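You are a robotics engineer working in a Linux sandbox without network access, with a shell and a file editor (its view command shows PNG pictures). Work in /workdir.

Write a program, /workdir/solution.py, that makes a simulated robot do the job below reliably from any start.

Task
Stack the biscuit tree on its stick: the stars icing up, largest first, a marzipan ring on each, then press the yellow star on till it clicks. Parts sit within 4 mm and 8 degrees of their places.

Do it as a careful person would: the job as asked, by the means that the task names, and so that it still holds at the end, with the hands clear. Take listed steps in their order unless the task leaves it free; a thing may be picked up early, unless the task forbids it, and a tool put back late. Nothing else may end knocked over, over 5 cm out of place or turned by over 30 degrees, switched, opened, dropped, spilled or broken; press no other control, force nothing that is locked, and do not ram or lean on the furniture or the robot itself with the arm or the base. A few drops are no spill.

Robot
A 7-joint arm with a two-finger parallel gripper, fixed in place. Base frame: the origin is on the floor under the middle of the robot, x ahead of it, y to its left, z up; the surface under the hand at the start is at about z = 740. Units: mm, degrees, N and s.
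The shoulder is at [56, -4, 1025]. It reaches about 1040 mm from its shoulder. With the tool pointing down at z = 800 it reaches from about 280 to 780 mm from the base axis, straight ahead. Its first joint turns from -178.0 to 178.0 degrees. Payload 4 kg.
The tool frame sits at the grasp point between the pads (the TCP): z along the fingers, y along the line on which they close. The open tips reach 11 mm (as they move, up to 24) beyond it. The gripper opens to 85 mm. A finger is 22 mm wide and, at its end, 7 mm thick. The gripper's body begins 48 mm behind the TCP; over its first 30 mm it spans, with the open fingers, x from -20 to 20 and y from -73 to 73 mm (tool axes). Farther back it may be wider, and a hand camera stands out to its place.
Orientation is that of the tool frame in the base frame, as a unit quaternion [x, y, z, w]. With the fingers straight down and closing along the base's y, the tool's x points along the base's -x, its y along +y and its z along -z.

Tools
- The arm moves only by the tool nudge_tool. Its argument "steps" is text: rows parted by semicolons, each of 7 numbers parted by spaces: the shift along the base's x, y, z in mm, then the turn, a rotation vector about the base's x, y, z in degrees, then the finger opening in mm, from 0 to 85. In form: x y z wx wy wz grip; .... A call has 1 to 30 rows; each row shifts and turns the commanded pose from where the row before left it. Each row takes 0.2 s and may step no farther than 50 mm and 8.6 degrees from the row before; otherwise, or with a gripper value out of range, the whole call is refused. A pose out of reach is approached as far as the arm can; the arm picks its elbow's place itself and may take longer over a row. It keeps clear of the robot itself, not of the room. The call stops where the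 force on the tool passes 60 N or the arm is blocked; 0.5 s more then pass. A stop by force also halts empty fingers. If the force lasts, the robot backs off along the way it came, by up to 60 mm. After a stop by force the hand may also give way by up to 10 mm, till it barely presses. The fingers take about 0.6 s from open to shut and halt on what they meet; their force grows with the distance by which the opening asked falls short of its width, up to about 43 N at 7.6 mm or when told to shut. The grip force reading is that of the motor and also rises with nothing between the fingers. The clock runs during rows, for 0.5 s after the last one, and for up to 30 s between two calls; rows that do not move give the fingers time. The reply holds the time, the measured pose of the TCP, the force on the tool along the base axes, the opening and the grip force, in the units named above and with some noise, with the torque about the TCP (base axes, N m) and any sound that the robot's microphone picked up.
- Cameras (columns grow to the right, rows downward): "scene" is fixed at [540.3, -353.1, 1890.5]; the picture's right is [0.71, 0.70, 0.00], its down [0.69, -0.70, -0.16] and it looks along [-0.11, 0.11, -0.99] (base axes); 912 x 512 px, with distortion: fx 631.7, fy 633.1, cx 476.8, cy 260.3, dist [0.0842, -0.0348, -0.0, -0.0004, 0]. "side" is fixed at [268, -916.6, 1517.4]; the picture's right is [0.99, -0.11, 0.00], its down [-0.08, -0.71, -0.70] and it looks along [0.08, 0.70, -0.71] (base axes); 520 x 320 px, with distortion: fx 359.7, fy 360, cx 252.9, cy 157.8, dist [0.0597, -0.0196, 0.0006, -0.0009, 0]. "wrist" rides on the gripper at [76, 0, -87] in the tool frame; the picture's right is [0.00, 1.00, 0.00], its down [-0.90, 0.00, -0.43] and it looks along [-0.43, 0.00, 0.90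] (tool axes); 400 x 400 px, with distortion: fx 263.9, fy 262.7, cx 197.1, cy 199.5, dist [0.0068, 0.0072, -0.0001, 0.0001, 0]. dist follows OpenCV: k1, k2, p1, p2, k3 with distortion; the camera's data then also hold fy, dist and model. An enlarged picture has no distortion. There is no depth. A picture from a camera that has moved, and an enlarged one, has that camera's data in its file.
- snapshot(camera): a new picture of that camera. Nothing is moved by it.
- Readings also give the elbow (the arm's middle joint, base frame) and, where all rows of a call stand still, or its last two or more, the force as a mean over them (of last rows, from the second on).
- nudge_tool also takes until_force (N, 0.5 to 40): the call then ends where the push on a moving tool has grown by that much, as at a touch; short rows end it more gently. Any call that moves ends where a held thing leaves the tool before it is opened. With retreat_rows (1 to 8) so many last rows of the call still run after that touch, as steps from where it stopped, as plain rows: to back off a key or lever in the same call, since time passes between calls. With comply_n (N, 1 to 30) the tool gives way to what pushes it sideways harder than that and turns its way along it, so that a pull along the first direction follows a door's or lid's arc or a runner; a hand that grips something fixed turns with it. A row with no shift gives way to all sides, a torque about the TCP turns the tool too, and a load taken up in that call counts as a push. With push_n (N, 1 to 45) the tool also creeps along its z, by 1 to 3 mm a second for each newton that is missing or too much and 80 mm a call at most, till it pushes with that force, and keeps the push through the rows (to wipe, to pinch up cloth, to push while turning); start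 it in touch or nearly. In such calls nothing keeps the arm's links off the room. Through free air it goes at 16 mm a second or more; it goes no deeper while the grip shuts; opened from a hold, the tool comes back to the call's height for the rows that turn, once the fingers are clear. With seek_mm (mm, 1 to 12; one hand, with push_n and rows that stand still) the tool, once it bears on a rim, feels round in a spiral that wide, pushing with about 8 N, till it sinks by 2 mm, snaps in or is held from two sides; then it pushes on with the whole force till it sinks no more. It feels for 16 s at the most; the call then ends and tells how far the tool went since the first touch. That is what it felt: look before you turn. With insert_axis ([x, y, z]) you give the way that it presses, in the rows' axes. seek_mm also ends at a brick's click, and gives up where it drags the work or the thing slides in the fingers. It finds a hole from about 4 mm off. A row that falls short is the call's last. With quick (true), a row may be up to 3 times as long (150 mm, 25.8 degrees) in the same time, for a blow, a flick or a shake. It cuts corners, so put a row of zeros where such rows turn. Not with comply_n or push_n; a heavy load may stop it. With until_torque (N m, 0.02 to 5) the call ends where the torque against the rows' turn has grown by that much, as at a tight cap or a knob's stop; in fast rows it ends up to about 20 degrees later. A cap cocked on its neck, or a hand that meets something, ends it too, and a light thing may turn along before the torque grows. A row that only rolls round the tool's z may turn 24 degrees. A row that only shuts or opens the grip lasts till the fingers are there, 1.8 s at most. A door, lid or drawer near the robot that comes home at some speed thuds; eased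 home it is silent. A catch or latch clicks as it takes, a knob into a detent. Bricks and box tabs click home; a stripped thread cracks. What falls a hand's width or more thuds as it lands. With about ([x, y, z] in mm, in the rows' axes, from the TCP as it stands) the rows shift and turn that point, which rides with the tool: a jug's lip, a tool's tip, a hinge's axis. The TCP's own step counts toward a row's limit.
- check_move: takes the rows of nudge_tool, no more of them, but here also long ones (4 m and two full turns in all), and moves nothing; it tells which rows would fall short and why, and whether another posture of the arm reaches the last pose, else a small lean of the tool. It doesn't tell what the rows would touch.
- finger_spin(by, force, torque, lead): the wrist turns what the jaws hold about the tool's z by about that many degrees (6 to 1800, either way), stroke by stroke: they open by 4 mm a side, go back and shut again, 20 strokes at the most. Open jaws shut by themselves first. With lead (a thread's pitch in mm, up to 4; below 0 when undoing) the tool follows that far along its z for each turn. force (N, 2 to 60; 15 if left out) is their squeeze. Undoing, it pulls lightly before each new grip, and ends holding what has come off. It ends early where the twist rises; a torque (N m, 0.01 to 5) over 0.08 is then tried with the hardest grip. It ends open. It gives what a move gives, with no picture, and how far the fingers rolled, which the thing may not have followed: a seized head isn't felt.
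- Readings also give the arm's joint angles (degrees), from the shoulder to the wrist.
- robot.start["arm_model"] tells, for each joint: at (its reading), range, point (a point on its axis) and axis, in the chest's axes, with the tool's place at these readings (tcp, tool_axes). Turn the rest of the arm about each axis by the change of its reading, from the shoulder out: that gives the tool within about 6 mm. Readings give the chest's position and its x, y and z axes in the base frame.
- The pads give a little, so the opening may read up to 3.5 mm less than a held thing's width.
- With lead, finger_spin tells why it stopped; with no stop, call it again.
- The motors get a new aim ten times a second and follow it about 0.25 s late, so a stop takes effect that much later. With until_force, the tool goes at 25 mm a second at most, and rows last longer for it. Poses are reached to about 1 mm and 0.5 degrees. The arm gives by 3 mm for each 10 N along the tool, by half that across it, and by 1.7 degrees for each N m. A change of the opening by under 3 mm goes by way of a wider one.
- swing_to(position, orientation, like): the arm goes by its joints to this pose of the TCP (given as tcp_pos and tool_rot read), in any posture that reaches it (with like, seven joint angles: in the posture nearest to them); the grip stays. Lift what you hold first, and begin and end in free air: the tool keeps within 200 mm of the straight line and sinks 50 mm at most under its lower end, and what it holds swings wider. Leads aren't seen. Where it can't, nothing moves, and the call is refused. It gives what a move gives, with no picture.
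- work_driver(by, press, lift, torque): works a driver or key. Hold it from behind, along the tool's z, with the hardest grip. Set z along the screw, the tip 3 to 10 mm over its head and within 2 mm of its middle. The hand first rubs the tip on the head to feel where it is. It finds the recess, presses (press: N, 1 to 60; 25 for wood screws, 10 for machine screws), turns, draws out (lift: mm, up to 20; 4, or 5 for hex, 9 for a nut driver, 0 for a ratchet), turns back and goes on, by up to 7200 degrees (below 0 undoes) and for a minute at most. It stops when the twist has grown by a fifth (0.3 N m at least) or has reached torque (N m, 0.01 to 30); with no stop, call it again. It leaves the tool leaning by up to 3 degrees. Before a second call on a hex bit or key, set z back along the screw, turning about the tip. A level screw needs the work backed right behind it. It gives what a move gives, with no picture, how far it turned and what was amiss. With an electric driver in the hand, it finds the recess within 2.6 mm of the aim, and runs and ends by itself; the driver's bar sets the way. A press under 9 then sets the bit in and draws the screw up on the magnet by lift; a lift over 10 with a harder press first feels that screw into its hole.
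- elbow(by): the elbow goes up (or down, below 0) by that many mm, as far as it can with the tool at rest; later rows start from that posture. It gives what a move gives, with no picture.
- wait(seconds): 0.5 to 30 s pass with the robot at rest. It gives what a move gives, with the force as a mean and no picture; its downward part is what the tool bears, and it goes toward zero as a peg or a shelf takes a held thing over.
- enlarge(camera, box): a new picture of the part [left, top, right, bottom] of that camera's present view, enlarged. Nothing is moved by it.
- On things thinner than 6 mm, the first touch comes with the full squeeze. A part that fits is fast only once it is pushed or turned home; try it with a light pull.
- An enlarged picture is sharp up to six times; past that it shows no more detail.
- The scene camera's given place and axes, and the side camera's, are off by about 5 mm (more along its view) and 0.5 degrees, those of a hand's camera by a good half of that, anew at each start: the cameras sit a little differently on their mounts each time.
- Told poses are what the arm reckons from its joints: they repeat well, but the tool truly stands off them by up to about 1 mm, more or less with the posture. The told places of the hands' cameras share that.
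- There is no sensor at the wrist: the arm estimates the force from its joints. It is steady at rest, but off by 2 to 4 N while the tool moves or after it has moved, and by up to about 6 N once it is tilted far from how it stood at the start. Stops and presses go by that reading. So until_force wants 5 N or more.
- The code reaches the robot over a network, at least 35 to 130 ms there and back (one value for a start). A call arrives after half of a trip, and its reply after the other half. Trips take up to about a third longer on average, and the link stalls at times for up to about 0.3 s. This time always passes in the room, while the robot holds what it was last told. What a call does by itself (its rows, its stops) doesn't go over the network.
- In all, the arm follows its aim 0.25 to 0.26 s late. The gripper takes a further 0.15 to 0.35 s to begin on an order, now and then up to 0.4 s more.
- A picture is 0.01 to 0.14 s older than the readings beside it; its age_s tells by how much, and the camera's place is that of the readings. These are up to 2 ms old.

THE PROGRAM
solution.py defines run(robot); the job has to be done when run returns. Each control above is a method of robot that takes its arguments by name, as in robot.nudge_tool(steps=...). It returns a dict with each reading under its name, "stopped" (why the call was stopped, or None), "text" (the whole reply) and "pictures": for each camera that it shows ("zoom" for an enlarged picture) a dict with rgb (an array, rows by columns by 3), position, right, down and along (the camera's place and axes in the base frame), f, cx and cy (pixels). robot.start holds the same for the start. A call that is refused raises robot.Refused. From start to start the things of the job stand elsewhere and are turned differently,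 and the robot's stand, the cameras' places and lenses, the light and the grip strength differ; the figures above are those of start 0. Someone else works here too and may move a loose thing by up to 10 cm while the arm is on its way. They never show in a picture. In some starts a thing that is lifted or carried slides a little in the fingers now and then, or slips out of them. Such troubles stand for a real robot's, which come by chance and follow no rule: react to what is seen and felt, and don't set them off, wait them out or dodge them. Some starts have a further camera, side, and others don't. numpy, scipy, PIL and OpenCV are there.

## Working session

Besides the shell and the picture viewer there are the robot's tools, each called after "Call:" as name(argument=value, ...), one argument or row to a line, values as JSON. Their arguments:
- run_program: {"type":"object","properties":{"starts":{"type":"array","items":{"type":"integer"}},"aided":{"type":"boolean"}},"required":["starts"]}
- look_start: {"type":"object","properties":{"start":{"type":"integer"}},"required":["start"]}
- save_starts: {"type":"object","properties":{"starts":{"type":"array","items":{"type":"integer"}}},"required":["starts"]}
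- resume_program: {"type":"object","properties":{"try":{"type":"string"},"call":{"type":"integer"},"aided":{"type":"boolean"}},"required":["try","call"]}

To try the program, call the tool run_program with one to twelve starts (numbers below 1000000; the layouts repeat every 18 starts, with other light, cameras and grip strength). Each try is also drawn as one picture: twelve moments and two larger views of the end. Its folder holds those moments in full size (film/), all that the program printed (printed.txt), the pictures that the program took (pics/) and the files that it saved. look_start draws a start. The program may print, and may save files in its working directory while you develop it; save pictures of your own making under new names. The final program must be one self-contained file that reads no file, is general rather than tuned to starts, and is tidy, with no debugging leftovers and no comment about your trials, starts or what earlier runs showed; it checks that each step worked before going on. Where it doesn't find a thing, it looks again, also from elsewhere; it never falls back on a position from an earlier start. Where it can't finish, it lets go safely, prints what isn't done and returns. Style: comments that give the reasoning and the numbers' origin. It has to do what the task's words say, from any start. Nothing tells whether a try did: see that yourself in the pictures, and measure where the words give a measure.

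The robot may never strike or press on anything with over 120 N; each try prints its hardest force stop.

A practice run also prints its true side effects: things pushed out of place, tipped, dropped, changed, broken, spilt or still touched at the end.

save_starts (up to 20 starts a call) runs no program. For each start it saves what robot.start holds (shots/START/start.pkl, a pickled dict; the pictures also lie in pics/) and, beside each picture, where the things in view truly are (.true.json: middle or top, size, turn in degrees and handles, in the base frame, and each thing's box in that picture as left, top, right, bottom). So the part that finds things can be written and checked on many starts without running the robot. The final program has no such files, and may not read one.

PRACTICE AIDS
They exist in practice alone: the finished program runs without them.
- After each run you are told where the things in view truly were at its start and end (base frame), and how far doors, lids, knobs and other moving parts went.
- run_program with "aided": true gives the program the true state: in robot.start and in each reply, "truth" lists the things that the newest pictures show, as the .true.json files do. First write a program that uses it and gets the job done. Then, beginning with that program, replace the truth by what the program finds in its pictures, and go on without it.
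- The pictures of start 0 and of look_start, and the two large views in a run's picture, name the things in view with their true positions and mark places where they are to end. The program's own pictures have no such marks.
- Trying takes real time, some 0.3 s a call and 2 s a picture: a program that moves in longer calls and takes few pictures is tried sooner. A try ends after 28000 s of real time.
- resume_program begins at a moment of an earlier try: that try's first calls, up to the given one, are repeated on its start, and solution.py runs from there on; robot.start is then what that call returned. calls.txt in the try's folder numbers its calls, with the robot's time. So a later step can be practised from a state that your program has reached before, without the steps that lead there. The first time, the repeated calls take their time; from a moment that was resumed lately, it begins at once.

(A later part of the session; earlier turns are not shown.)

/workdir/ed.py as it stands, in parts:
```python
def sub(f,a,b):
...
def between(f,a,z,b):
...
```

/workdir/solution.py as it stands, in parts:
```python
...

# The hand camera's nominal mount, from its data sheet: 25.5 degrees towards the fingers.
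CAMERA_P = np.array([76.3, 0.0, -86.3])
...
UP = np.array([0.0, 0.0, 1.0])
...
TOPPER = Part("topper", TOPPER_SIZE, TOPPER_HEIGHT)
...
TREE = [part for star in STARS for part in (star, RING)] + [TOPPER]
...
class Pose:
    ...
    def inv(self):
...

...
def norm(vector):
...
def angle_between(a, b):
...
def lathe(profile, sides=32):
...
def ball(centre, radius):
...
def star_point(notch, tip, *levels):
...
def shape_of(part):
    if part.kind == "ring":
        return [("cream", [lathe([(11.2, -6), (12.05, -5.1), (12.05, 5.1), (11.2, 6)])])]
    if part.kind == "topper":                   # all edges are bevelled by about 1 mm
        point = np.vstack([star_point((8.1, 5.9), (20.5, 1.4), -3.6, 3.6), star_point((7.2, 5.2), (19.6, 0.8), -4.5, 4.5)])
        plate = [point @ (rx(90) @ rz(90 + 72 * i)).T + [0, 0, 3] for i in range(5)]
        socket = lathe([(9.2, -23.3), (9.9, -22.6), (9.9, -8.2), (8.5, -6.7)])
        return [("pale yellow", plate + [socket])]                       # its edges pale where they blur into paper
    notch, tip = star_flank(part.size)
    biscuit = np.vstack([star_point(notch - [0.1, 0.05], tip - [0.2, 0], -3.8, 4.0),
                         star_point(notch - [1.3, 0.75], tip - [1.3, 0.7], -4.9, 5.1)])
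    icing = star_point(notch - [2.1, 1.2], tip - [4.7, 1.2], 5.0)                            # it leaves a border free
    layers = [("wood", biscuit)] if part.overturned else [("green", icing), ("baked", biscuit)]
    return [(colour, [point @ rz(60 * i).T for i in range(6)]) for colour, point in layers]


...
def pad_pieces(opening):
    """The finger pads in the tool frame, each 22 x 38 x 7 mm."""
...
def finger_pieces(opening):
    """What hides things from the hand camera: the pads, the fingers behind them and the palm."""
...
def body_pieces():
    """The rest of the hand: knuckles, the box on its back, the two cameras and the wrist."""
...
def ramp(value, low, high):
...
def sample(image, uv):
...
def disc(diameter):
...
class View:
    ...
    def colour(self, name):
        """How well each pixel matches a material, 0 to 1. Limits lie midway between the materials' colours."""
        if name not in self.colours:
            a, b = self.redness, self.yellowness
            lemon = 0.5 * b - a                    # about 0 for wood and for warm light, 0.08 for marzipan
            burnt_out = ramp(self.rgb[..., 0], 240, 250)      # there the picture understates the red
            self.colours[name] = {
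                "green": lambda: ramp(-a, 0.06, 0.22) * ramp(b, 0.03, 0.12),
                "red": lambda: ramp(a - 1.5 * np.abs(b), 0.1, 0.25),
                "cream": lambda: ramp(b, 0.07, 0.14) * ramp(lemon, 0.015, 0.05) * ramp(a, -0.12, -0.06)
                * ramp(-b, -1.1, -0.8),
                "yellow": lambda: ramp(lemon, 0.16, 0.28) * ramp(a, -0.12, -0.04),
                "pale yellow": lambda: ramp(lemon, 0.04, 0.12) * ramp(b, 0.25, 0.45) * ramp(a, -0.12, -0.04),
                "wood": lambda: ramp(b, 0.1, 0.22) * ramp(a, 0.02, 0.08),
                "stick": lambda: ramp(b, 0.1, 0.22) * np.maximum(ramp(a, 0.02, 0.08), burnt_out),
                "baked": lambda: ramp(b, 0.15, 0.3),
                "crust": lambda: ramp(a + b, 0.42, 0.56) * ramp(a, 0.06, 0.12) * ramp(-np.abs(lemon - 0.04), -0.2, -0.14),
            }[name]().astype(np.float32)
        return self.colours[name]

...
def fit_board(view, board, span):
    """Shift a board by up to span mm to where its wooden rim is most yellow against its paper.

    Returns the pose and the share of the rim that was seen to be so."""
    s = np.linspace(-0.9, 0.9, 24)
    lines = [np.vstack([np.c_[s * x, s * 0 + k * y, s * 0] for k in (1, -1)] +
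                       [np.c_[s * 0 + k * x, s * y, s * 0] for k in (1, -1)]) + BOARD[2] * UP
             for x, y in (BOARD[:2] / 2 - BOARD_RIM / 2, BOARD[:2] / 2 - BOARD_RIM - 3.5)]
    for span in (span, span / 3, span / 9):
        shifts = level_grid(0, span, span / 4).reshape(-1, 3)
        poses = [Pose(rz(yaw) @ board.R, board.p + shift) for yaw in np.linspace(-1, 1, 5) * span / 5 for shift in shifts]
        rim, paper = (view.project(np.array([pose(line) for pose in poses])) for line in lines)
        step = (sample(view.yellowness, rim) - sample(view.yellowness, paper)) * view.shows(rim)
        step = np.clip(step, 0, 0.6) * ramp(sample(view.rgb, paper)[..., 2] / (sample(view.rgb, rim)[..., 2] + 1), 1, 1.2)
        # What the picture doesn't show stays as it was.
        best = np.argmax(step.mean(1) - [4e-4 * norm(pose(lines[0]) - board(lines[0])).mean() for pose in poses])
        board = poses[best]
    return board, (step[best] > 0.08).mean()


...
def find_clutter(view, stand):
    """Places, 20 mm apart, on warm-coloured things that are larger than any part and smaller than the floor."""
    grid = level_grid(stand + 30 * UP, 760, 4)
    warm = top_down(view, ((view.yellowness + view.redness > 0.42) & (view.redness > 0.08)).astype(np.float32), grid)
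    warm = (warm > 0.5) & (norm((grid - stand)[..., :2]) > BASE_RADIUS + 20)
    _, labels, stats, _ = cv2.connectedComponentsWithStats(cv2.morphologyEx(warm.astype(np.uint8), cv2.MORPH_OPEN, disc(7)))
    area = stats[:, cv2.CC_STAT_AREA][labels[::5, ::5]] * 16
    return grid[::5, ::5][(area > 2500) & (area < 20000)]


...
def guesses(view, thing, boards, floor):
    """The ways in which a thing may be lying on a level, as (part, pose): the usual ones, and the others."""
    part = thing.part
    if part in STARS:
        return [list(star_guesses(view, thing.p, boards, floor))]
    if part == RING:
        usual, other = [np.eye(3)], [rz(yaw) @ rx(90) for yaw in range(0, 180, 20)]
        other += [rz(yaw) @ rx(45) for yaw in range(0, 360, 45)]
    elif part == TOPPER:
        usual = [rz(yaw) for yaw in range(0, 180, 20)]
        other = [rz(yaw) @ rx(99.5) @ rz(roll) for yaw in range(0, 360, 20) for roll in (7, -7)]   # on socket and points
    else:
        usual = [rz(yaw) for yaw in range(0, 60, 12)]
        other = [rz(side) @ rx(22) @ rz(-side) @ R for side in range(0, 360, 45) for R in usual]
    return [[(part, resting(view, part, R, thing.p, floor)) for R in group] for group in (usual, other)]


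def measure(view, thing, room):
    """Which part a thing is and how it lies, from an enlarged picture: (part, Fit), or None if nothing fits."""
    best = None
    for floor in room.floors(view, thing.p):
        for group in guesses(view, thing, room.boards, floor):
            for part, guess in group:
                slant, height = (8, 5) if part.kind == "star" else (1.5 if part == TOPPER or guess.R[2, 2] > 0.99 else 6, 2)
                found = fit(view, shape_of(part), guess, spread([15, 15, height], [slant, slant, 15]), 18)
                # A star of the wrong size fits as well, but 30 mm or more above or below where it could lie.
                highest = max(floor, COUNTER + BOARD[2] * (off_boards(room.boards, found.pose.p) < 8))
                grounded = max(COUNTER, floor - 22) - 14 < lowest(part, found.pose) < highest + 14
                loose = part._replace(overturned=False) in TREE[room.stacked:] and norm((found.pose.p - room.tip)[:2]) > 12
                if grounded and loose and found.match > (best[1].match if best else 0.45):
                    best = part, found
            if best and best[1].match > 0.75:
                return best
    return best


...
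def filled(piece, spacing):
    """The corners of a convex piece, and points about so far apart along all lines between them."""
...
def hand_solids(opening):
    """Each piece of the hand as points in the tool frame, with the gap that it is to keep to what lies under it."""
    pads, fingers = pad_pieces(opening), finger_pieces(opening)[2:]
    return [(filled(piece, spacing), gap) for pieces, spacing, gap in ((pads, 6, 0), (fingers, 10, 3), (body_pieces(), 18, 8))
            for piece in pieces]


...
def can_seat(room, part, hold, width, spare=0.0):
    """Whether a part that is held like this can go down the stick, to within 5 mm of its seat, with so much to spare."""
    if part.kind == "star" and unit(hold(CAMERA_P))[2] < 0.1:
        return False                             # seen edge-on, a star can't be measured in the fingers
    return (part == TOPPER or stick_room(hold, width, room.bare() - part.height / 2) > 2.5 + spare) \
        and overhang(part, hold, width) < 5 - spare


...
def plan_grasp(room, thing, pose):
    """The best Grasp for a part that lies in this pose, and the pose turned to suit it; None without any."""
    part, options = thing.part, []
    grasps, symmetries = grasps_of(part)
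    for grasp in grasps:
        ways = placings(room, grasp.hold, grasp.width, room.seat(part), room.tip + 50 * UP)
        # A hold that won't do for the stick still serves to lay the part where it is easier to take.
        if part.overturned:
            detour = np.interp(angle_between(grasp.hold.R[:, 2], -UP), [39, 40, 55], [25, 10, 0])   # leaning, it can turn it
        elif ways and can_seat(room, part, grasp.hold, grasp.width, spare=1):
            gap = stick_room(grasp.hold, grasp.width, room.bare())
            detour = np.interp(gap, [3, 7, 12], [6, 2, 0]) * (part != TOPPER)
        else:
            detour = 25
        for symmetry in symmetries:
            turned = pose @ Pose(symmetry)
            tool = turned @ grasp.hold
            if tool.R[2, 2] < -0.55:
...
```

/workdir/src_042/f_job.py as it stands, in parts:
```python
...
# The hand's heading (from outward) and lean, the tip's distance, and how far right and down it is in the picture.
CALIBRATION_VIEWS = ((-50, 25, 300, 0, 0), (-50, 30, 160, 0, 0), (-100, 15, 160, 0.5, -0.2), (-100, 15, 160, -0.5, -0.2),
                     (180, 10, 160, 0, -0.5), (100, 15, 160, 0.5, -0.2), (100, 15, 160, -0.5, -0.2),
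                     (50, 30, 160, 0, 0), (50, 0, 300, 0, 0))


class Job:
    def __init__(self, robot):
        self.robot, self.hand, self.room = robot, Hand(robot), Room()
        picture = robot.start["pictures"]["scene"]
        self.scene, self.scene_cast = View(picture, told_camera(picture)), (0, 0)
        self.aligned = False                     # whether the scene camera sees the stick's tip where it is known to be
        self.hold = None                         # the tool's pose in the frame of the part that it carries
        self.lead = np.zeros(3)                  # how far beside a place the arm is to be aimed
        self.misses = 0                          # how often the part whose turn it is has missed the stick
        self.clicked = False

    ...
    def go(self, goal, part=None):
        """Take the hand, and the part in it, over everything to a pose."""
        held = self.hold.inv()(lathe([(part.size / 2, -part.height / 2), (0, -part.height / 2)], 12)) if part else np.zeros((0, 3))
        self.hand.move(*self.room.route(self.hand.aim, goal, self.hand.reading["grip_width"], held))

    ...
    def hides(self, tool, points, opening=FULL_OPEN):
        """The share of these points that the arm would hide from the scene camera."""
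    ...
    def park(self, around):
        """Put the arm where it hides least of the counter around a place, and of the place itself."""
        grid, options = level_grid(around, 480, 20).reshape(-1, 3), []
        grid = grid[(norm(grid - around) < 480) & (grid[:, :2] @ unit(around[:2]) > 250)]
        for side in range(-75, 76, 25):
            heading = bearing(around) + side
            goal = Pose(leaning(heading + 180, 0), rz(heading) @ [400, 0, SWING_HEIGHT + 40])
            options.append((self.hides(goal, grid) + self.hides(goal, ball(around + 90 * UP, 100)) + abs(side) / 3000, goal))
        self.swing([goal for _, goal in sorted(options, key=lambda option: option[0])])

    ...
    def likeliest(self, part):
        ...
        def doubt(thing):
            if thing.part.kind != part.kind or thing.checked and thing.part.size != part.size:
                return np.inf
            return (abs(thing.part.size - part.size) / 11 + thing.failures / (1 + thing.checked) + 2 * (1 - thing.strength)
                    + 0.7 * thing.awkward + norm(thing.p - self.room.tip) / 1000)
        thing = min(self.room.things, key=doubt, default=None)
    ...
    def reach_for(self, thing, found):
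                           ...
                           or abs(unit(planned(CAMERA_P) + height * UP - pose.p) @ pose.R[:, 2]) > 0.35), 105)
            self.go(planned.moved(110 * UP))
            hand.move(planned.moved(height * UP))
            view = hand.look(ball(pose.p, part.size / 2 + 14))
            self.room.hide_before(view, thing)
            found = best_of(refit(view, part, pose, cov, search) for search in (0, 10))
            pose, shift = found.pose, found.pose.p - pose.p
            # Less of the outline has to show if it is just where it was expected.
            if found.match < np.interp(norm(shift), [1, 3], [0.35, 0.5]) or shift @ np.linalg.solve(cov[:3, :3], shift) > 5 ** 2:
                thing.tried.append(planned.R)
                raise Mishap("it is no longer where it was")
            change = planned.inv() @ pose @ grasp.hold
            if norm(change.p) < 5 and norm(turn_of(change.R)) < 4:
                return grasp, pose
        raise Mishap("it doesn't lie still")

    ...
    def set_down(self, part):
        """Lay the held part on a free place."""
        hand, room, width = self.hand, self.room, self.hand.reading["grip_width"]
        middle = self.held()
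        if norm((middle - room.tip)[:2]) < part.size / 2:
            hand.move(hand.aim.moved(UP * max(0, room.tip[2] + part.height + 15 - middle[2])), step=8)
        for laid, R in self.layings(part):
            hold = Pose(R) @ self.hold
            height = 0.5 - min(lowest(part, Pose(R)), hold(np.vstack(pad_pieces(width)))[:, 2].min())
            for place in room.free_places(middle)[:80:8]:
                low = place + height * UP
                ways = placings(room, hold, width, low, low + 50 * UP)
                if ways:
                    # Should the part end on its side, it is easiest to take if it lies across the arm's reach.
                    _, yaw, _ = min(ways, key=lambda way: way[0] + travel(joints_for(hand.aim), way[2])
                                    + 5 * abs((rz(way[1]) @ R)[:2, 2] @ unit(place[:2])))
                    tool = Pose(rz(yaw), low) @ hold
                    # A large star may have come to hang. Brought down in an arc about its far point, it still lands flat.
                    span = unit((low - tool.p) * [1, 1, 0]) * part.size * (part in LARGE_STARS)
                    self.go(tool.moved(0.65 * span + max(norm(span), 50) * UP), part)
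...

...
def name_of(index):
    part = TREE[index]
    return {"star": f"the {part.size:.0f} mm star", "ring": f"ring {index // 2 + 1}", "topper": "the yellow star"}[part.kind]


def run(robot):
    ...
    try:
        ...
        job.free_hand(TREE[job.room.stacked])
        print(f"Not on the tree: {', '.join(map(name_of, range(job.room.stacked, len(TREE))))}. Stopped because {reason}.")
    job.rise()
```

```bash
cd /workdir && sed -n 205,209p src/f_job.py && python3 - <<'E'
from ed import *
sub('a',"from its data sheet","from the camera's given data")
sub('a',"""-3.6, 3.6), star_point((7.2""","""-3.6, 3.6),
                           star_point((7.2""")
sub('b',"""lambda: ramp(a + b, 0.42, 0.56) * ramp(a, 0.06, 0.12) * ramp(-np.abs(lemon - 0.04), -0.2, -0.14),""","""lambda: (ramp(a + b, 0.42, 0.56) * ramp(a, 0.06, 0.12)
                                  * ramp(-np.abs(lemon - 0.04), -0.2, -0.14)),""")
sub('c',"""board.p + shift) for yaw in np.linspace""","""board.p + shift)
                 for yaw in np.linspace""")
sub('c',"""        step = np.clip(step, 0, 0.6) * ramp(sample(view.rgb, paper)[..., 2] / (sample(view.rgb, rim)[..., 2] + 1), 1, 1.2)
""","""        bluer = sample(view.rgb, paper)[..., 2] / (sample(view.rgb, rim)[..., 2] + 1)
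        step = np.clip(step, 0, 0.6) * ramp(bluer, 1, 1.2)
""")
sub('c',"""    _, labels, stats, _ = cv2.connectedComponentsWithStats(cv2.morphologyEx(warm.astype(np.uint8), cv2.MORPH_OPEN, disc(7)))
""","""    solid = cv2.morphologyEx(warm.astype(np.uint8), cv2.MORPH_OPEN, disc(7))
    _, labels, stats, _ = cv2.connectedComponentsWithStats(solid)
""")
sub('c',"""7, -7)]   # on socket and points""","""7, -7)]   # fallen over""")
sub('c',"""                slant, height = (8, 5) if part.kind == "star" else (1.5 if part == TOPPER or guess.R[2, 2] > 0.99 else 6, 2)
""","""                steady = part == TOPPER or guess.R[2, 2] > 0.99
                slant, height = (8, 5) if part.kind == "star" else (1.5 if steady else 6, 2)
""")
sub('c',"""                loose = part._replace(overturned=False) in TREE[room.stacked:] and norm((found.pose.p - room.tip)[:2]) > 12
""","""                loose = part._replace(overturned=False) in TREE[room.stacked:] \\
                    and norm((found.pose.p - room.tip)[:2]) > 12
""")
sub('d',"""    pads, fingers = pad_pieces(opening), finger_pieces(opening)[2:]
    return [(filled(piece, spacing), gap) for pieces, spacing, gap in ((pads, 6, 0), (fingers, 10, 3), (body_pieces(), 18, 8))
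            for piece in pieces]
""","""    groups = (pad_pieces(opening), 6, 0), (finger_pieces(opening)[2:], 10, 3), (body_pieces(), 18, 8)
    return [(filled(piece, spacing), gap) for pieces, spacing, gap in groups for piece in pieces]
""")
sub('d',"Whether a part that is held like this can go","Whether a part held like this can go")
sub('d',"""        if part.overturned:
            detour = np.interp(angle_between(grasp.hold.R[:, 2], -UP), [39, 40, 55], [25, 10, 0])   # leaning, it can turn it
""","""        if part.overturned:                      # only a leaning hand can turn it over
            detour = np.interp(angle_between(grasp.hold.R[:, 2], -UP), [39, 40, 55], [25, 10, 0])
""")
between('f',"CALIBRATION_VIEWS = (","\n\nclass Job","""CALIBRATION_VIEWS = ((-50, 25, 300, 0, 0), (-50, 30, 160, 0, 0), (-100, 15, 160, 0.5, -0.2),
                     (-100, 15, 160, -0.5, -0.2), (180, 10, 160, 0, -0.5), (100, 15, 160, 0.5, -0.2),
                     (100, 15, 160, -0.5, -0.2), (50, 30, 160, 0, 0), (50, 0, 300, 0, 0))
""")
sub('f',"""        held = self.hold.inv()(lathe([(part.size / 2, -part.height / 2), (0, -part.height / 2)], 12)) if part else np.zeros((0, 3))
""","""        held = np.zeros((0, 3))
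        if part:
            held = self.hold.inv()(lathe([(part.size / 2, -part.height / 2), (0, -part.height / 2)], 12))
""")
sub('f',"""            options.append((self.hides(goal, grid) + self.hides(goal, ball(around + 90 * UP, 100)) + abs(side) / 3000, goal))
""","""            hidden = self.hides(goal, grid) + self.hides(goal, ball(around + 90 * UP, 100))
            options.append((hidden + abs(side) / 3000, goal))
""")
sub('f',"""/ (1 + thing.checked) + 2 * (1 - thing.strength)
                    + 0.7""","""/ (1 + thing.checked)
                    + 2 * (1 - thing.strength) + 0.7""")
sub('f',"""[0.35, 0.5]) or shift @""","""[0.35, 0.5]) \\
                    or shift @""")
sub('f',"""# A large star may have come to hang. Brought down in an arc about its far point, it still lands flat.""","""# A large star may hang by now. Brought down in an arc about its far point, it still lands flat.""")
sub('f',"""    return {"star": f"the {part.size:.0f} mm star", "ring": f"ring {index // 2 + 1}", "topper": "the yellow star"}[part.kind]
""","""    names = {"star": f"the {part.size:.0f} mm star", "ring": f"ring {index // 2 + 1}", "topper": "the yellow star"}
    return names[part.kind]
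""")
sub('f',"""        print(f"Not on the tree: {', '.join(map(name_of, range(job.room.stacked, len(TREE))))}. Stopped because {reason}.")
""","""        left = ", ".join(map(name_of, range(job.room.stacked, len(TREE))))
        print(f"Not on the tree: {left}. Stopped because {reason}.")
""")
E
./build.sh; awk 'length>120{print FILENAME":"FNR": "$0}' src/*.py; sed -n 1,22p src/f_job.py; diff -r src src_042 | grep -c '^<'; cp solution.py solution_043.py
```

```text
            if thing.part.kind != part.kind or thing.checked and thing.part.size != part.size:
                return np.inf
            return (abs(thing.part.size - part.size) / 11 + thing.failures / (1 + thing.checked) + 2 * (1 - thing.strength)
                    + 0.7 * thing.awkward + norm(thing.p - self.room.tip) / 1000)
        thing = min(self.room.things, key=doubt, default=None)
1802 /workdir/solution.py


# ---------------------------------------------------------------------------------------------- the job
# The fingers' force grows evenly with how far short of a part's width they are told to close, once the pads
# have given, but it comes out up to 5 N harder than reckoned. Biscuits crack at about 21 N and marzipan keeps a
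# dent from 7 N on, so the grip is raised stroke by stroke, and only till it is enough.
PAD_GIVE, FULL_SQUEEZE = 1.3, 7.6
# Fingers that a soft thing halts a millimetre short of their order may press on at full force. A ring needs
# only 1 N, so it gets strokes that begin at a bare touch and grow by a tenth each.
RING_SHORTFALLS = np.geomspace(1.2, 3.2, 11)
SWING_HEIGHT = COUNTER + STICK_TOP + 80         # a swing may sink by 50 mm, and the fingertips hang 24 mm lower

# The hand's heading (from outward) and lean, the tip's distance, and how far right and down it is in the picture.
CALIBRATION_VIEWS = ((-50, 25, 300, 0, 0), (-50, 30, 160, 0, 0), (-100, 15, 160, 0.5, -0.2),
                     (-100, 15, 160, -0.5, -0.2), (180, 10, 160, 0, -0.5), (100, 15, 160, 0.5, -0.2),
                     (100, 15, 160, -0.5, -0.2), (50, 30, 160, 0, 0), (50, 0, 300, 0, 0))


class Job:
    def __init__(self, robot):
        self.robot, self.hand, self.room = robot, Hand(robot), Room()
        picture = robot.start["pictures"]["scene"]
38
```

Call:
run_program(
  starts=[123,124,125,126,127,128,129,130,131,132,133,134],
)

```text
start 123: the program ran to its end; ended at 851 s after 670 calls; force stops 0; side effects: none; picture: runs/043_start123/film.png
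truly, at the start (base frame, mm): tree stand middle [460.0, -155.0, 834.0], turned 46.0 degrees; star biscuit middle [624.0, -78.0, 763.0], turned -31.0 degrees; marzipan ring middle [894.0, -153.0, 746.0], turned -131.0 degrees; star biscuit middle [296.0, -523.0, 755.0], turned 136.0 degrees; marzipan ring middle [836.0, -33.0, 764.0], turned 115.0 degrees; star biscuit middle [552.0, -521.0, 756.0], turned 60.0 degrees; marzipan ring middle [648.0, -363.0, 746.0], turned -100.0 degrees; star biscuit middle [785.0, -258.0, 745.0], turned 25.0 degrees; marzipan ring middle [166.0, -380.0, 746.0], turned 110.0 degrees; star biscuit middle [415.0, -477.0, 763.0], turned 93.0 degrees; marzipan ring middle [269.0, -335.0, 746.0], turned -54.0 degrees; star biscuit middle [595.0, -244.0, 745.0], turned 64.0 degrees; marzipan ring middle [570.0, -369.0, 746.0], turned -144.0 degrees; star biscuit middle [656.0, 79.0, 763.0], turned -150.0 degrees; marzipan ring middle [392.0, -280.0, 764.0], turned -15.0 degrees; sugar star middle [348.0, -430.0, 781.0], turned -75.0 degrees
truly, at the end (base frame, mm): tree stand middle [460.0, -155.0, 834.0], turned 46.0 degrees; star biscuit middle [460.0, -156.0, 765.0], turned -30.0 degrees; marzipan ring middle [460.0, -155.0, 863.0], turned 178.0 degrees; star biscuit middle [460.0, -155.0, 787.0], turned 150.0 degrees; marzipan ring middle [460.0, -155.0, 841.0], turned -24.0 degrees; star biscuit middle [460.0, -155.0, 809.0], turned 150.0 degrees; marzipan ring middle [460.0, -156.0, 819.0], turned 138.0 degrees; star biscuit middle [460.0, -154.0, 830.0], turned -30.0 degrees; marzipan ring middle [460.0, -156.0, 885.0], turned 8.0 degrees; star biscuit middle [460.0, -155.0, 852.0], turned 104.0 degrees; marzipan ring middle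 [460.0, -155.0, 907.0], turned -9.0 degrees; star biscuit middle [459.0, -155.0, 874.0], turned 74.0 degrees; marzipan ring middle [460.0, -155.0, 798.0], turned 90.0 degrees; star biscuit middle [460.0, -155.0, 896.0], turned -165.0 degrees; marzipan ring middle [460.0, -155.0, 776.0], turned 45.0 degrees; sugar star middle [460.0, -155.0, 939.0], turned 60.0 degrees
ring 4: the fingers didn't close on it properly
The tree is stacked, and the yellow star has clicked on.

start 124: the program ran to its end; ended at 846 s after 623 calls; force stops 0; side effects: none; picture: runs/043_start124/film.png
truly, at the start (base frame, mm): tree stand middle [576.0, -322.0, 834.0], turned -135.0 degrees; star biscuit middle [723.0, -164.0, 763.0], turned 50.0 degrees; marzipan ring middle [530.0, -199.0, 751.0], turned 103.0 degrees; star biscuit middle [435.0, -474.0, 763.0], turned 55.0 degrees; marzipan ring middle [663.0, -113.0, 764.0], turned -17.0 degrees; star biscuit middle [592.0, -514.0, 755.0], turned -114.0 degrees; marzipan ring middle [544.0, -41.0, 746.0], turned -155.0 degrees; star biscuit middle [817.0, -31.0, 745.0], turned -134.0 degrees; marzipan ring middle [525.0, -437.0, 764.0], turned 83.0 degrees; star biscuit middle [314.0, -607.0, 745.0], turned -34.0 degrees; marzipan ring middle [526.0, -586.0, 746.0], turned 74.0 degrees; star biscuit middle [885.0, -251.0, 745.0], turned -74.0 degrees; marzipan ring middle [328.0, -512.0, 764.0], turned 9.0 degrees; star biscuit middle [440.0, -208.0, 745.0], turned -53.0 degrees; marzipan ring middle [491.0, -262.0, 746.0], turned -71.0 degrees; sugar star middle [246.0, -525.0, 763.0], turned 177.0 degrees
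truly, at the end (base frame, mm): tree stand middle [576.0, -322.0, 834.0], turned -135.0 degrees; star biscuit middle [576.0, -322.0, 765.0], turned 135.0 degrees; marzipan ring middle [577.0, -321.0, 863.0], turned -3.0 degrees; star biscuit middle [576.0, -322.0, 787.0], turned 60.0 degrees; marzipan ring middle [576.0, -323.0, 841.0], turned -12.0 degrees; star biscuit middle [575.0, -322.0, 809.0], turned -75.0 degrees; marzipan ring middle [577.0, -322.0, 885.0], turned 6.0 degrees; star biscuit middle [575.0, -322.0, 830.0], turned -45.0 degrees; marzipan ring middle [577.0, -322.0, 776.0], turned 127.0 degrees; star biscuit middle [575.0, -322.0, 852.0], turned 119.0 degrees; marzipan ring middle [577.0, -322.0, 819.0], turned 136.0 degrees; star biscuit middle [576.0, -323.0, 874.0], turned 15.0 degrees; marzipan ring middle [577.0, -322.0, 907.0], turned 54.0 degrees; star biscuit middle [577.0, -322.0, 896.0], turned 165.0 degrees; marzipan ring middle [576.0, -322.0, 798.0], turned 78.0 degrees; sugar star middle [576.0, -322.0, 939.0], turned -150.0 degrees
the 88 mm star: it is no longer where it was
The tree is stacked, and the yellow star has clicked on.

start 125: the program ran to its end; ended at 898 s after 680 calls; force stops 0; side effects: none; picture: runs/043_start125/film.png
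truly, at the start (base frame, mm): tree stand middle [444.0, 409.0, 834.0], turned 42.0 degrees; star biscuit middle [257.0, 661.0, 760.0], turned 113.0 degrees; marzipan ring middle [82.0, 362.0, 746.0], turned -12.0 degrees; star biscuit middle [523.0, 57.0, 763.0], turned -131.0 degrees; marzipan ring middle [348.0, 612.0, 746.0], turned 127.0 degrees; star biscuit middle [544.0, 278.0, 763.0], turned 1.0 degrees; marzipan ring middle [129.0, 631.0, 746.0], turned 13.0 degrees; star biscuit middle [314.0, 288.0, 745.0], turned -43.0 degrees; marzipan ring middle [593.0, 186.0, 764.0], turned -31.0 degrees; star biscuit middle [691.0, 252.0, 754.0], turned 14.0 degrees; marzipan ring middle [466.0, -23.0, 746.0], turned -33.0 degrees; star biscuit middle [9.0, 496.0, 745.0], turned -100.0 degrees; marzipan ring middle [420.0, 226.0, 764.0], turned 32.0 degrees; star biscuit middle [240.0, 522.0, 763.0], turned 43.0 degrees; marzipan ring middle [361.0, 93.0, 746.0], turned -149.0 degrees; sugar star middle [565.0, -23.0, 763.0], turned 98.0 degrees
truly, at the end (base frame, mm): tree stand middle [444.0, 409.0, 834.0], turned 42.0 degrees; star biscuit middle [444.0, 410.0, 765.0], turned 15.0 degrees; marzipan ring middle [444.0, 408.0, 863.0], turned 140.0 degrees; star biscuit middle [444.0, 409.0, 787.0], turned -60.0 degrees; marzipan ring middle [444.0, 409.0, 798.0], turned 105.0 degrees; star biscuit middle [444.0, 409.0, 809.0], turned 15.0 degrees; marzipan ring middle [444.0, 408.0, 885.0], turned -159.0 degrees; star biscuit middle [444.0, 408.0, 830.0], turned -90.0 degrees; marzipan ring middle [444.0, 409.0, 819.0], turned -134.0 degrees; star biscuit middle [444.0, 408.0, 852.0], turned -35.0 degrees; marzipan ring middle [444.0, 408.0, 907.0],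 turned 109.0 degrees; star biscuit middle [444.0, 409.0, 874.0], turned -106.0 degrees; marzipan ring middle [444.0, 408.0, 776.0], turned 99.0 degrees; star biscuit middle [444.0, 408.0, 896.0], turned -15.0 degrees; marzipan ring middle [444.0, 408.0, 841.0], turned -15.0 degrees; sugar star middle [444.0, 409.0, 939.0], turned 15.0 degrees
the 108 mm star: a move was cut short (stopped in row 5: the held thing left the tool; the commanded pose is now the measured one)
the 108 mm star: it is no longer where it was
The tree is stacked, and the yellow star has clicked on.

start 126: the program ran to its end; ended at 846 s after 663 calls; force stops 0; side effects: none; picture: runs/043_start126/film.png
truly, at the start (base frame, mm): tree stand middle [581.0, -171.0, 834.0], turned -133.0 degrees; star biscuit middle [693.0, 188.0, 759.0], turned 152.0 degrees; marzipan ring middle [579.0, 142.0, 746.0], turned -81.0 degrees; star biscuit middle [238.0, -354.0, 755.0], turned 146.0 degrees; marzipan ring middle [563.0, -264.0, 746.0], turned -74.0 degrees; star biscuit middle [595.0, -459.0, 745.0], turned 164.0 degrees; marzipan ring middle [861.0, 36.0, 746.0], turned 78.0 degrees; star biscuit middle [685.0, -55.0, 763.0], turned 11.0 degrees; marzipan ring middle [341.0, -267.0, 764.0], turned -77.0 degrees; star biscuit middle [462.0, -515.0, 745.0], turned -29.0 degrees; marzipan ring middle [474.0, -102.0, 746.0], turned -86.0 degrees; star biscuit middle [858.0, -54.0, 761.0], turned -135.0 degrees; marzipan ring middle [373.0, -211.0, 764.0], turned -168.0 degrees; star biscuit middle [757.0, -199.0, 745.0], turned -79.0 degrees; marzipan ring middle [323.0, -125.0, 746.0], turned -148.0 degrees; sugar star middle [650.0, -266.0, 763.0], turned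 59.0 degrees
truly, at the end (base frame, mm): tree stand middle [581.0, -171.0, 834.0], turned -133.0 degrees; star biscuit middle [581.0, -171.0, 765.0], turned 75.0 degrees; marzipan ring middle [581.0, -172.0, 907.0], turned -90.0 degrees; star biscuit middle [581.0, -171.0, 787.0], turned 165.0 degrees; marzipan ring middle [582.0, -172.0, 776.0], turned -76.0 degrees; star biscuit middle [581.0, -171.0, 809.0], turned 135.0 degrees; marzipan ring middle [581.0, -171.0, 885.0], turned 112.0 degrees; star biscuit middle [582.0, -171.0, 830.0], turned -15.0 degrees; marzipan ring middle [581.0, -171.0, 841.0], turned -72.0 degrees; star biscuit middle [582.0, -172.0, 852.0], turned -29.0 degrees; marzipan ring middle [581.0, -171.0, 798.0], turned 103.0 degrees; star biscuit middle [581.0, -171.0, 874.0], turned -30.0 degrees; marzipan ring middle [581.0, -171.0, 863.0], turned -161.0 degrees; star biscuit middle [581.0, -172.0, 896.0], turned 60.0 degrees; marzipan ring middle [581.0, -171.0, 819.0], turned 166.0 degrees; sugar star middle [581.0, -171.0, 939.0], turned 90.0 degrees
the 108 mm star: the fingers didn't close on it properly
The tree is stacked, and the yellow star has clicked on.

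start 127: the program ran to its end; ended at 770 s after 579 calls; force stops 0; side effects: none; picture: runs/043_start127/film.png
truly, at the start (base frame, mm): tree stand middle [593.0, -301.0, 834.0], turned 47.0 degrees; star biscuit middle [776.0, -356.0, 745.0], turned 24.0 degrees; marzipan ring middle [722.0, 33.0, 746.0], turned 5.0 degrees; star biscuit middle [307.0, -520.0, 745.0], turned -49.0 degrees; marzipan ring middle [714.0, -231.0, 764.0], turned -81.0 degrees; star biscuit middle [573.0, -486.0, 760.0], turned -111.0 degrees; marzipan ring middle [478.0, -259.0, 746.0], turned 175.0 degrees; star biscuit middle [841.0, -113.0, 763.0], turned 140.0 degrees; marzipan ring middle [520.0, -218.0, 746.0], turned -92.0 degrees; star biscuit middle [364.0, -320.0, 763.0], turned 134.0 degrees; marzipan ring middle [259.0, -441.0, 746.0], turned 72.0 degrees; star biscuit middle [824.0, 28.0, 745.0], turned 2.0 degrees; marzipan ring middle [418.0, -171.0, 746.0], turned -101.0 degrees; star biscuit middle [863.0, -222.0, 745.0], turned 155.0 degrees; marzipan ring middle [392.0, -581.0, 746.0], turned -68.0 degrees; sugar star middle [433.0, -226.0, 763.0], turned 45.0 degrees
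truly, at the end (base frame, mm): tree stand middle [593.0, -301.0, 834.0], turned 47.0 degrees; star biscuit middle [593.0, -300.0, 765.0], turned 0.0 degrees; marzipan ring middle [594.0, -301.0, 907.0], turned -27.0 degrees; star biscuit middle [594.0, -301.0, 787.0], turned -45.0 degrees; marzipan ring middle [593.0, -300.0, 798.0], turned 15.0 degrees; star biscuit middle [593.0, -300.0, 809.0], turned -120.0 degrees; marzipan ring middle [593.0, -301.0, 841.0], turned 107.0 degrees; star biscuit middle [593.0, -301.0, 830.0], turned 134.0 degrees; marzipan ring middle [594.0, -301.0, 776.0], turned 25.0 degrees; star biscuit middle [592.0, -301.0, 852.0], turned 105.0 degrees; marzipan ring middle [593.0, -301.0, 863.0], turned -117.0 degrees; star biscuit middle [593.0, -300.0, 874.0], turned -30.0 degrees; marzipan ring middle [593.0, -300.0, 819.0], turned 21.0 degrees; star biscuit middle [593.0, -301.0, 896.0], turned -120.0 degrees; marzipan ring middle [593.0, -300.0, 885.0], turned 77.0 degrees; sugar star middle [593.0, -301.0, 939.0], turned 180.0 degrees
The tree is stacked, and the yellow star has clicked on.

start 128: the program ran to its end; ended at 926 s after 690 calls; force stops 0; side effects: none; picture: runs/043_start128/film.png
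truly, at the start (base frame, mm): tree stand middle [610.0, -116.0, 834.0], turned -129.0 degrees; star biscuit middle [802.0, -183.0, 745.0], turned 92.0 degrees; marzipan ring middle [821.0, 20.0, 764.0], turned 115.0 degrees; star biscuit middle [379.0, -416.0, 763.0], turned 47.0 degrees; marzipan ring middle [488.0, -6.0, 746.0], turned 19.0 degrees; star biscuit middle [580.0, -495.0, 756.0], turned -66.0 degrees; marzipan ring middle [534.0, 59.0, 746.0], turned -48.0 degrees; star biscuit middle [899.0, 82.0, 762.0], turned -58.0 degrees; marzipan ring middle [454.0, -164.0, 746.0], turned -9.0 degrees; star biscuit middle [420.0, -519.0, 761.0], turned -66.0 degrees; marzipan ring middle [511.0, -301.0, 764.0], turned 117.0 degrees; star biscuit middle [893.0, -55.0, 763.0], turned -89.0 degrees; marzipan ring middle [470.0, -79.0, 746.0], turned 164.0 degrees; star biscuit middle [768.0, -24.0, 763.0], turned -77.0 degrees; marzipan ring middle [341.0, -268.0, 764.0], turned -119.0 degrees; sugar star middle [220.0, -257.0, 763.0], turned 118.0 degrees
truly, at the end (base frame, mm): tree stand middle [663.0, -135.0, 834.0], turned -129.0 degrees; star biscuit middle [663.0, -135.0, 765.0], turned 135.0 degrees; marzipan ring middle [663.0, -135.0, 776.0], turned 139.0 degrees; star biscuit middle [663.0, -135.0, 787.0], turned -105.0 degrees; marzipan ring middle [664.0, -135.0, 907.0], turned -7.0 degrees; star biscuit middle [663.0, -135.0, 809.0], turned -45.0 degrees; marzipan ring middle [664.0, -135.0, 885.0], turned -73.0 degrees; star biscuit middle [663.0, -136.0, 830.0], turned -32.0 degrees; marzipan ring middle [663.0, -135.0, 819.0], turned -30.0 degrees; star biscuit middle [663.0, -136.0, 852.0], turned 165.0 degrees; marzipan ring middle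 [664.0, -135.0, 798.0], turned 142.0 degrees; star biscuit middle [663.0, -135.0, 874.0], turned -45.0 degrees; marzipan ring middle [663.0, -135.0, 841.0], turned 142.0 degrees; star biscuit middle [664.0, -135.0, 896.0], turned 60.0 degrees; marzipan ring middle [664.0, -135.0, 863.0], turned -113.0 degrees; sugar star middle [663.0, -135.0, 939.0], turned 75.0 degrees
the 78 mm star: the fingers didn't close on it properly
The tree is stacked, and the yellow star has clicked on.

start 129: the program ran to its end; ended at 843 s after 611 calls; force stops 0; side effects: none; picture: runs/043_start129/film.png
truly, at the start (base frame, mm): tree stand middle [625.0, -100.0, 834.0], turned -126.0 degrees; star biscuit middle [779.0, -10.0, 763.0], turned -134.0 degrees; marzipan ring middle [647.0, 197.0, 746.0], turned -90.0 degrees; star biscuit middle [512.0, 7.0, 745.0], turned 142.0 degrees; marzipan ring middle [466.0, -88.0, 746.0], turned 140.0 degrees; star biscuit middle [473.0, -296.0, 763.0], turned 144.0 degrees; marzipan ring middle [730.0, 204.0, 764.0], turned -55.0 degrees; star biscuit middle [846.0, 174.0, 755.0], turned -48.0 degrees; marzipan ring middle [672.0, -224.0, 746.0], turned 103.0 degrees; star biscuit middle [302.0, -338.0, 763.0], turned -148.0 degrees; marzipan ring middle [242.0, -182.0, 746.0], turned -38.0 degrees; star biscuit middle [684.0, 98.0, 763.0], turned -145.0 degrees; marzipan ring middle [345.0, -252.0, 764.0], turned 73.0 degrees; star biscuit middle [868.0, -103.0, 745.0], turned 77.0 degrees; marzipan ring middle [426.0, -377.0, 764.0], turned 36.0 degrees; sugar star middle [608.0, -342.0, 763.0], turned -146.0 degrees
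truly, at the end (base frame, mm): tree stand middle [625.0, -100.0, 834.0], turned -126.0 degrees; star biscuit middle [626.0, -100.0, 765.0], turned -165.0 degrees; marzipan ring middle [625.0, -100.0, 819.0], turned -126.0 degrees; star biscuit middle [626.0, -100.0, 787.0], turned -60.0 degrees; marzipan ring middle [625.0, -100.0, 798.0], turned -39.0 degrees; star biscuit middle [626.0, -100.0, 809.0], turned -15.0 degrees; marzipan ring middle [626.0, -100.0, 885.0], turned -93.0 degrees; star biscuit middle [625.0, -101.0, 830.0], turned -31.0 degrees; marzipan ring middle [626.0, -100.0, 776.0], turned -20.0 degrees; star biscuit middle [626.0, -99.0, 852.0], turned 60.0 degrees; marzipan ring middle [625.0, -101.0, 907.0], turned 88.0 degrees; star biscuit middle [625.0, -100.0, 874.0], turned -165.0 degrees; marzipan ring middle [625.0, -100.0, 841.0], turned 153.0 degrees; star biscuit middle [625.0, -100.0, 896.0], turned -45.0 degrees; marzipan ring middle [625.0, -100.0, 863.0], turned 92.0 degrees; sugar star middle [625.0, -100.0, 939.0], turned 105.0 degrees
The tree is stacked, and the yellow star has clicked on.

start 130: the program ran to its end; ended at 834 s after 644 calls; force stops 0; side effects: none; picture: runs/043_start130/film.png
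truly, at the start (base frame, mm): tree stand middle [541.0, -293.0, 834.0], turned -136.0 degrees; star biscuit middle [732.0, -258.0, 760.0], turned -57.0 degrees; marzipan ring middle [704.0, 66.0, 746.0], turned 162.0 degrees; star biscuit middle [473.0, -149.0, 745.0], turned -135.0 degrees; marzipan ring middle [809.0, -52.0, 746.0], turned 11.0 degrees; star biscuit middle [338.0, -307.0, 758.0], turned 83.0 degrees; marzipan ring middle [791.0, -124.0, 764.0], turned 34.0 degrees; star biscuit middle [645.0, -33.0, 763.0], turned -43.0 degrees; marzipan ring middle [584.0, -191.0, 746.0], turned -129.0 degrees; star biscuit middle [315.0, -654.0, 754.0], turned 18.0 degrees; marzipan ring middle [147.0, -358.0, 746.0], turned 74.0 degrees; star biscuit middle [667.0, -364.0, 745.0], turned -86.0 degrees; marzipan ring middle [398.0, -391.0, 764.0], turned -140.0 degrees; star biscuit middle [608.0, 58.0, 757.0], turned 146.0 degrees; marzipan ring middle [170.0, -433.0, 746.0], turned 68.0 degrees; sugar star middle [582.0, -402.0, 763.0], turned 55.0 degrees
truly, at the end (base frame, mm): tree stand middle [541.0, -293.0, 834.0], turned -136.0 degrees; star biscuit middle [542.0, -293.0, 765.0], turned -45.0 degrees; marzipan ring middle [541.0, -293.0, 841.0], turned -8.0 degrees; star biscuit middle [541.0, -293.0, 787.0], turned 165.0 degrees; marzipan ring middle [541.0, -293.0, 798.0], turned -127.0 degrees; star biscuit middle [541.0, -293.0, 809.0], turned -135.0 degrees; marzipan ring middle [541.0, -293.0, 776.0], turned 4.0 degrees; star biscuit middle [541.0, -293.0, 830.0], turned -60.0 degrees; marzipan ring middle [541.0, -293.0, 907.0], turned -103.0 degrees; star biscuit middle [541.0, -292.0, 852.0], turned 45.0 degrees; marzipan ring middle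 [541.0, -293.0, 863.0], turned -78.0 degrees; star biscuit middle [541.0, -293.0, 874.0], turned 150.0 degrees; marzipan ring middle [542.0, -294.0, 819.0], turned 76.0 degrees; star biscuit middle [541.0, -293.0, 896.0], turned -150.0 degrees; marzipan ring middle [541.0, -293.0, 885.0], turned -177.0 degrees; sugar star middle [541.0, -293.0, 939.0], turned -105.0 degrees
the 108 mm star: it gave way in the fingers
The tree is stacked, and the yellow star has clicked on.

start 131: the program ran to its end; ended at 868 s after 665 calls; force stops 0; side effects: none; picture: runs/043_start131/film.png
truly, at the start (base frame, mm): tree stand middle [635.0, -173.0, 834.0], turned -135.0 degrees; star biscuit middle [921.0, -72.0, 759.0], turned 41.0 degrees; marzipan ring middle [554.0, 45.0, 746.0], turned 97.0 degrees; star biscuit middle [295.0, -383.0, 745.0], turned -42.0 degrees; marzipan ring middle [698.0, 160.0, 746.0], turned 178.0 degrees; star biscuit middle [606.0, -412.0, 763.0], turned -32.0 degrees; marzipan ring middle [755.0, 176.0, 764.0], turned 21.0 degrees; star biscuit middle [873.0, 138.0, 745.0], turned 153.0 degrees; marzipan ring middle [544.0, -97.0, 746.0], turned -63.0 degrees; star biscuit middle [513.0, -522.0, 755.0], turned -112.0 degrees; marzipan ring middle [706.0, -311.0, 746.0], turned 130.0 degrees; star biscuit middle [798.0, 77.0, 763.0], turned 69.0 degrees; marzipan ring middle [408.0, -293.0, 764.0], turned -33.0 degrees; star biscuit middle [592.0, 3.0, 754.0], turned -45.0 degrees; marzipan ring middle [451.0, -313.0, 764.0], turned 9.0 degrees; sugar star middle [292.0, -230.0, 763.0], turned -106.0 degrees
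truly, at the end (base frame, mm): tree stand middle [635.0, -173.0, 834.0], turned -135.0 degrees; star biscuit middle [635.0, -172.0, 765.0], turned 0.0 degrees; marzipan ring middle [634.0, -173.0, 819.0], turned 47.0 degrees; star biscuit middle [634.0, -173.0, 787.0], turned -30.0 degrees; marzipan ring middle [634.0, -174.0, 907.0], turned 119.0 degrees; star biscuit middle [634.0, -173.0, 809.0], turned 0.0 degrees; marzipan ring middle [635.0, -173.0, 863.0], turned -26.0 degrees; star biscuit middle [635.0, -174.0, 830.0], turned 147.0 degrees; marzipan ring middle [634.0, -173.0, 776.0], turned -75.0 degrees; star biscuit middle [635.0, -172.0, 852.0], turned -120.0 degrees; marzipan ring middle [635.0, -174.0, 798.0], turned 126.0 degrees; star biscuit middle [635.0, -173.0, 874.0], turned -90.0 degrees; marzipan ring middle [634.0, -173.0, 885.0], turned -13.0 degrees; star biscuit middle [635.0, -172.0, 896.0], turned 0.0 degrees; marzipan ring middle [635.0, -173.0, 841.0], turned -112.0 degrees; sugar star middle [635.0, -173.0, 939.0], turned 90.0 degrees
the 108 mm star: the fingers didn't close on it properly
the 108 mm star: it is no longer where it was
The tree is stacked, and the yellow star has clicked on.

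start 132: the program ran to its end; ended at 794 s after 640 calls; force stops 0; side effects: none; picture: runs/043_start132/film.png
truly, at the start (base frame, mm): tree stand middle [612.0, -216.0, 834.0], turned -135.0 degrees; star biscuit middle [763.0, -115.0, 763.0], turned -135.0 degrees; marzipan ring middle [945.0, -34.0, 746.0], turned -91.0 degrees; star biscuit middle [323.0, -385.0, 763.0], turned -144.0 degrees; marzipan ring middle [723.0, -243.0, 746.0], turned -67.0 degrees; star biscuit middle [554.0, -493.0, 755.0], turned -69.0 degrees; marzipan ring middle [692.0, -45.0, 764.0], turned -34.0 degrees; star biscuit middle [726.0, 118.0, 763.0], turned 113.0 degrees; marzipan ring middle [534.0, -134.0, 746.0], turned 161.0 degrees; star biscuit middle [405.0, -554.0, 761.0], turned 58.0 degrees; marzipan ring middle [474.0, -149.0, 746.0], turned 36.0 degrees; star biscuit middle [568.0, -72.0, 745.0], turned 161.0 degrees; marzipan ring middle [368.0, -137.0, 746.0], turned 56.0 degrees; star biscuit middle [843.0, -197.0, 745.0], turned -86.0 degrees; marzipan ring middle [394.0, -290.0, 764.0], turned 117.0 degrees; sugar star middle [685.0, -151.0, 763.0], turned -39.0 degrees
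truly, at the end (base frame, mm): tree stand middle [612.0, -216.0, 834.0], turned -135.0 degrees; star biscuit middle [612.0, -216.0, 765.0], turned -165.0 degrees; marzipan ring middle [611.0, -216.0, 907.0], turned 157.0 degrees; star biscuit middle [611.0, -216.0, 787.0], turned 45.0 degrees; marzipan ring middle [612.0, -216.0, 798.0], turned -73.0 degrees; star biscuit middle [612.0, -216.0, 809.0], turned -30.0 degrees; marzipan ring middle [612.0, -216.0, 841.0], turned -52.0 degrees; star biscuit middle [612.0, -216.0, 830.0], turned 75.0 degrees; marzipan ring middle [612.0, -216.0, 776.0], turned 173.0 degrees; star biscuit middle [611.0, -216.0, 852.0], turned 60.0 degrees; marzipan ring middle [612.0, -215.0, 863.0], turned 66.0 degrees; star biscuit middle [612.0, -216.0, 874.0], turned 166.0 degrees; marzipan ring middle [612.0, -216.0, 885.0], turned 111.0 degrees; star biscuit middle [612.0, -216.0, 896.0], turned -120.0 degrees; marzipan ring middle [611.0, -216.0, 819.0], turned 163.0 degrees; sugar star middle [612.0, -216.0, 939.0], turned -15.0 degrees
the 98 mm star: it is no longer where it was
The tree is stacked, and the yellow star has clicked on.

start 133: the program ran to its end; ended at 905 s after 652 calls; force stops 0; side effects: none; picture: runs/043_start133/film.png
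truly, at the start (base frame, mm): tree stand middle [562.0, -200.0, 834.0], turned -146.0 degrees; star biscuit middle [818.0, -99.0, 758.0], turned -87.0 degrees; marzipan ring middle [455.0, -148.0, 746.0], turned -150.0 degrees; star biscuit middle [361.0, -329.0, 763.0], turned 138.0 degrees; marzipan ring middle [452.0, -21.0, 746.0], turned 77.0 degrees; star biscuit middle [519.0, -417.0, 757.0], turned -120.0 degrees; marzipan ring middle [528.0, -71.0, 746.0], turned 122.0 degrees; star biscuit middle [736.0, 110.0, 761.0], turned -44.0 degrees; marzipan ring middle [373.0, -503.0, 764.0], turned 4.0 degrees; star biscuit middle [232.0, -448.0, 745.0], turned -16.0 degrees; marzipan ring middle [366.0, -176.0, 751.0], turned 133.0 degrees; star biscuit middle [679.0, 192.0, 745.0], turned -32.0 degrees; marzipan ring middle [436.0, -279.0, 764.0], turned -158.0 degrees; star biscuit middle [721.0, -252.0, 745.0], turned -156.0 degrees; marzipan ring middle [394.0, -142.0, 746.0], turned 41.0 degrees; sugar star middle [174.0, -290.0, 763.0], turned 63.0 degrees
truly, at the end (base frame, mm): tree stand middle [562.0, -200.0, 834.0], turned -146.0 degrees; star biscuit middle [561.0, -201.0, 765.0], turned -60.0 degrees; marzipan ring middle [562.0, -200.0, 798.0], turned -128.0 degrees; star biscuit middle [562.0, -200.0, 787.0], turned -30.0 degrees; marzipan ring middle [562.0, -201.0, 863.0], turned 105.0 degrees; star biscuit middle [562.0, -200.0, 809.0], turned -90.0 degrees; marzipan ring middle [563.0, -200.0, 841.0], turned 130.0 degrees; star biscuit middle [562.0, -200.0, 830.0], turned -45.0 degrees; marzipan ring middle [562.0, -201.0, 907.0], turned -104.0 degrees; star biscuit middle [563.0, -199.0, 852.0], turned 67.0 degrees; marzipan ring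 middle [562.0, -201.0, 885.0], turned -74.0 degrees; star biscuit middle [562.0, -200.0, 874.0], turned 180.0 degrees; marzipan ring middle [563.0, -201.0, 776.0], turned 55.0 degrees; star biscuit middle [563.0, -201.0, 896.0], turned -168.0 degrees; marzipan ring middle [562.0, -200.0, 819.0], turned 88.0 degrees; sugar star middle [562.0, -200.0, 939.0], turned -90.0 degrees
the 78 mm star: the fingers didn't close on it properly
The tree is stacked, and the yellow star has clicked on.

start 134: the program ran to its end; ended at 308 s after 162 calls; force stops 0; side effects: tree star0 broken; picture: runs/043_start134/film.png
truly, at the start (base frame, mm): tree stand middle [612.0, -145.0, 834.0], turned -135.0 degrees; star biscuit middle [763.0, -45.0, 763.0], turned -135.0 degrees; marzipan ring middle [494.0, -90.0, 746.0], turned 13.0 degrees; star biscuit middle [410.0, -274.0, 763.0], turned -97.0 degrees; marzipan ring middle [698.0, 252.0, 746.0], turned -40.0 degrees; star biscuit middle [616.0, -329.0, 756.0], turned -149.0 degrees; marzipan ring middle [465.0, -43.0, 746.0], turned -97.0 degrees; star biscuit middle [778.0, 204.0, 754.0], turned 99.0 degrees; marzipan ring middle [322.0, -129.0, 746.0], turned 130.0 degrees; star biscuit middle [234.0, -319.0, 745.0], turned 40.0 degrees; marzipan ring middle [504.0, -200.0, 764.0], turned -23.0 degrees; star biscuit middle [581.0, 0.0, 745.0], turned -146.0 degrees; marzipan ring middle [532.0, -427.0, 746.0], turned 87.0 degrees; star biscuit middle [526.0, 72.0, 745.0], turned -73.0 degrees; marzipan ring middle [416.0, -397.0, 764.0], turned -52.0 degrees; sugar star middle [708.0, -193.0, 763.0], turned 67.0 degrees
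truly, at the end (base frame, mm): tree stand middle [612.0, -145.0, 834.0], turned -135.0 degrees; star biscuit middle [-3993.0, 8168.0, -59995.0], turned -136.0 degrees; marzipan ring middle [494.0, -90.0, 746.0], turned 13.0 degrees; star biscuit middle [410.0, -274.0, 763.0], turned -97.0 degrees; marzipan ring middle [698.0, 252.0, 746.0], turned -40.0 degrees; star biscuit middle [616.0, -329.0, 756.0], turned -149.0 degrees; marzipan ring middle [465.0, -43.0, 746.0], turned -97.0 degrees; star biscuit middle [778.0, 204.0, 754.0], turned 99.0 degrees; marzipan ring middle [322.0, -129.0, 746.0], turned 130.0 degrees; star biscuit middle [234.0, -319.0, 745.0], turned 40.0 degrees; marzipan ring middle [504.0, -200.0, 764.0], turned -23.0 degrees; star biscuit middle [581.0, 0.0, 745.0], turned -146.0 degrees; marzipan ring middle [532.0, -427.0, 746.0], turned 87.0 degrees; star biscuit middle [526.0, 72.0, 745.0], turned -73.0 degrees; marzipan ring middle [416.0, -397.0, 764.0], turned -52.0 degrees; sugar star middle [708.0, -193.0, 763.0], turned 67.0 degrees
the 108 mm star: the fingers didn't close on it properly
Not on the tree: the 108 mm star, ring 1, the 98 mm star, ring 2, the 88 mm star, ring 3, the 78 mm star, ring 4, the 68 mm star, ring 5, the 58 mm star, ring 6, the 48 mm star, ring 7, the yellow star. Stopped because it is nowhere to be seen.
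```

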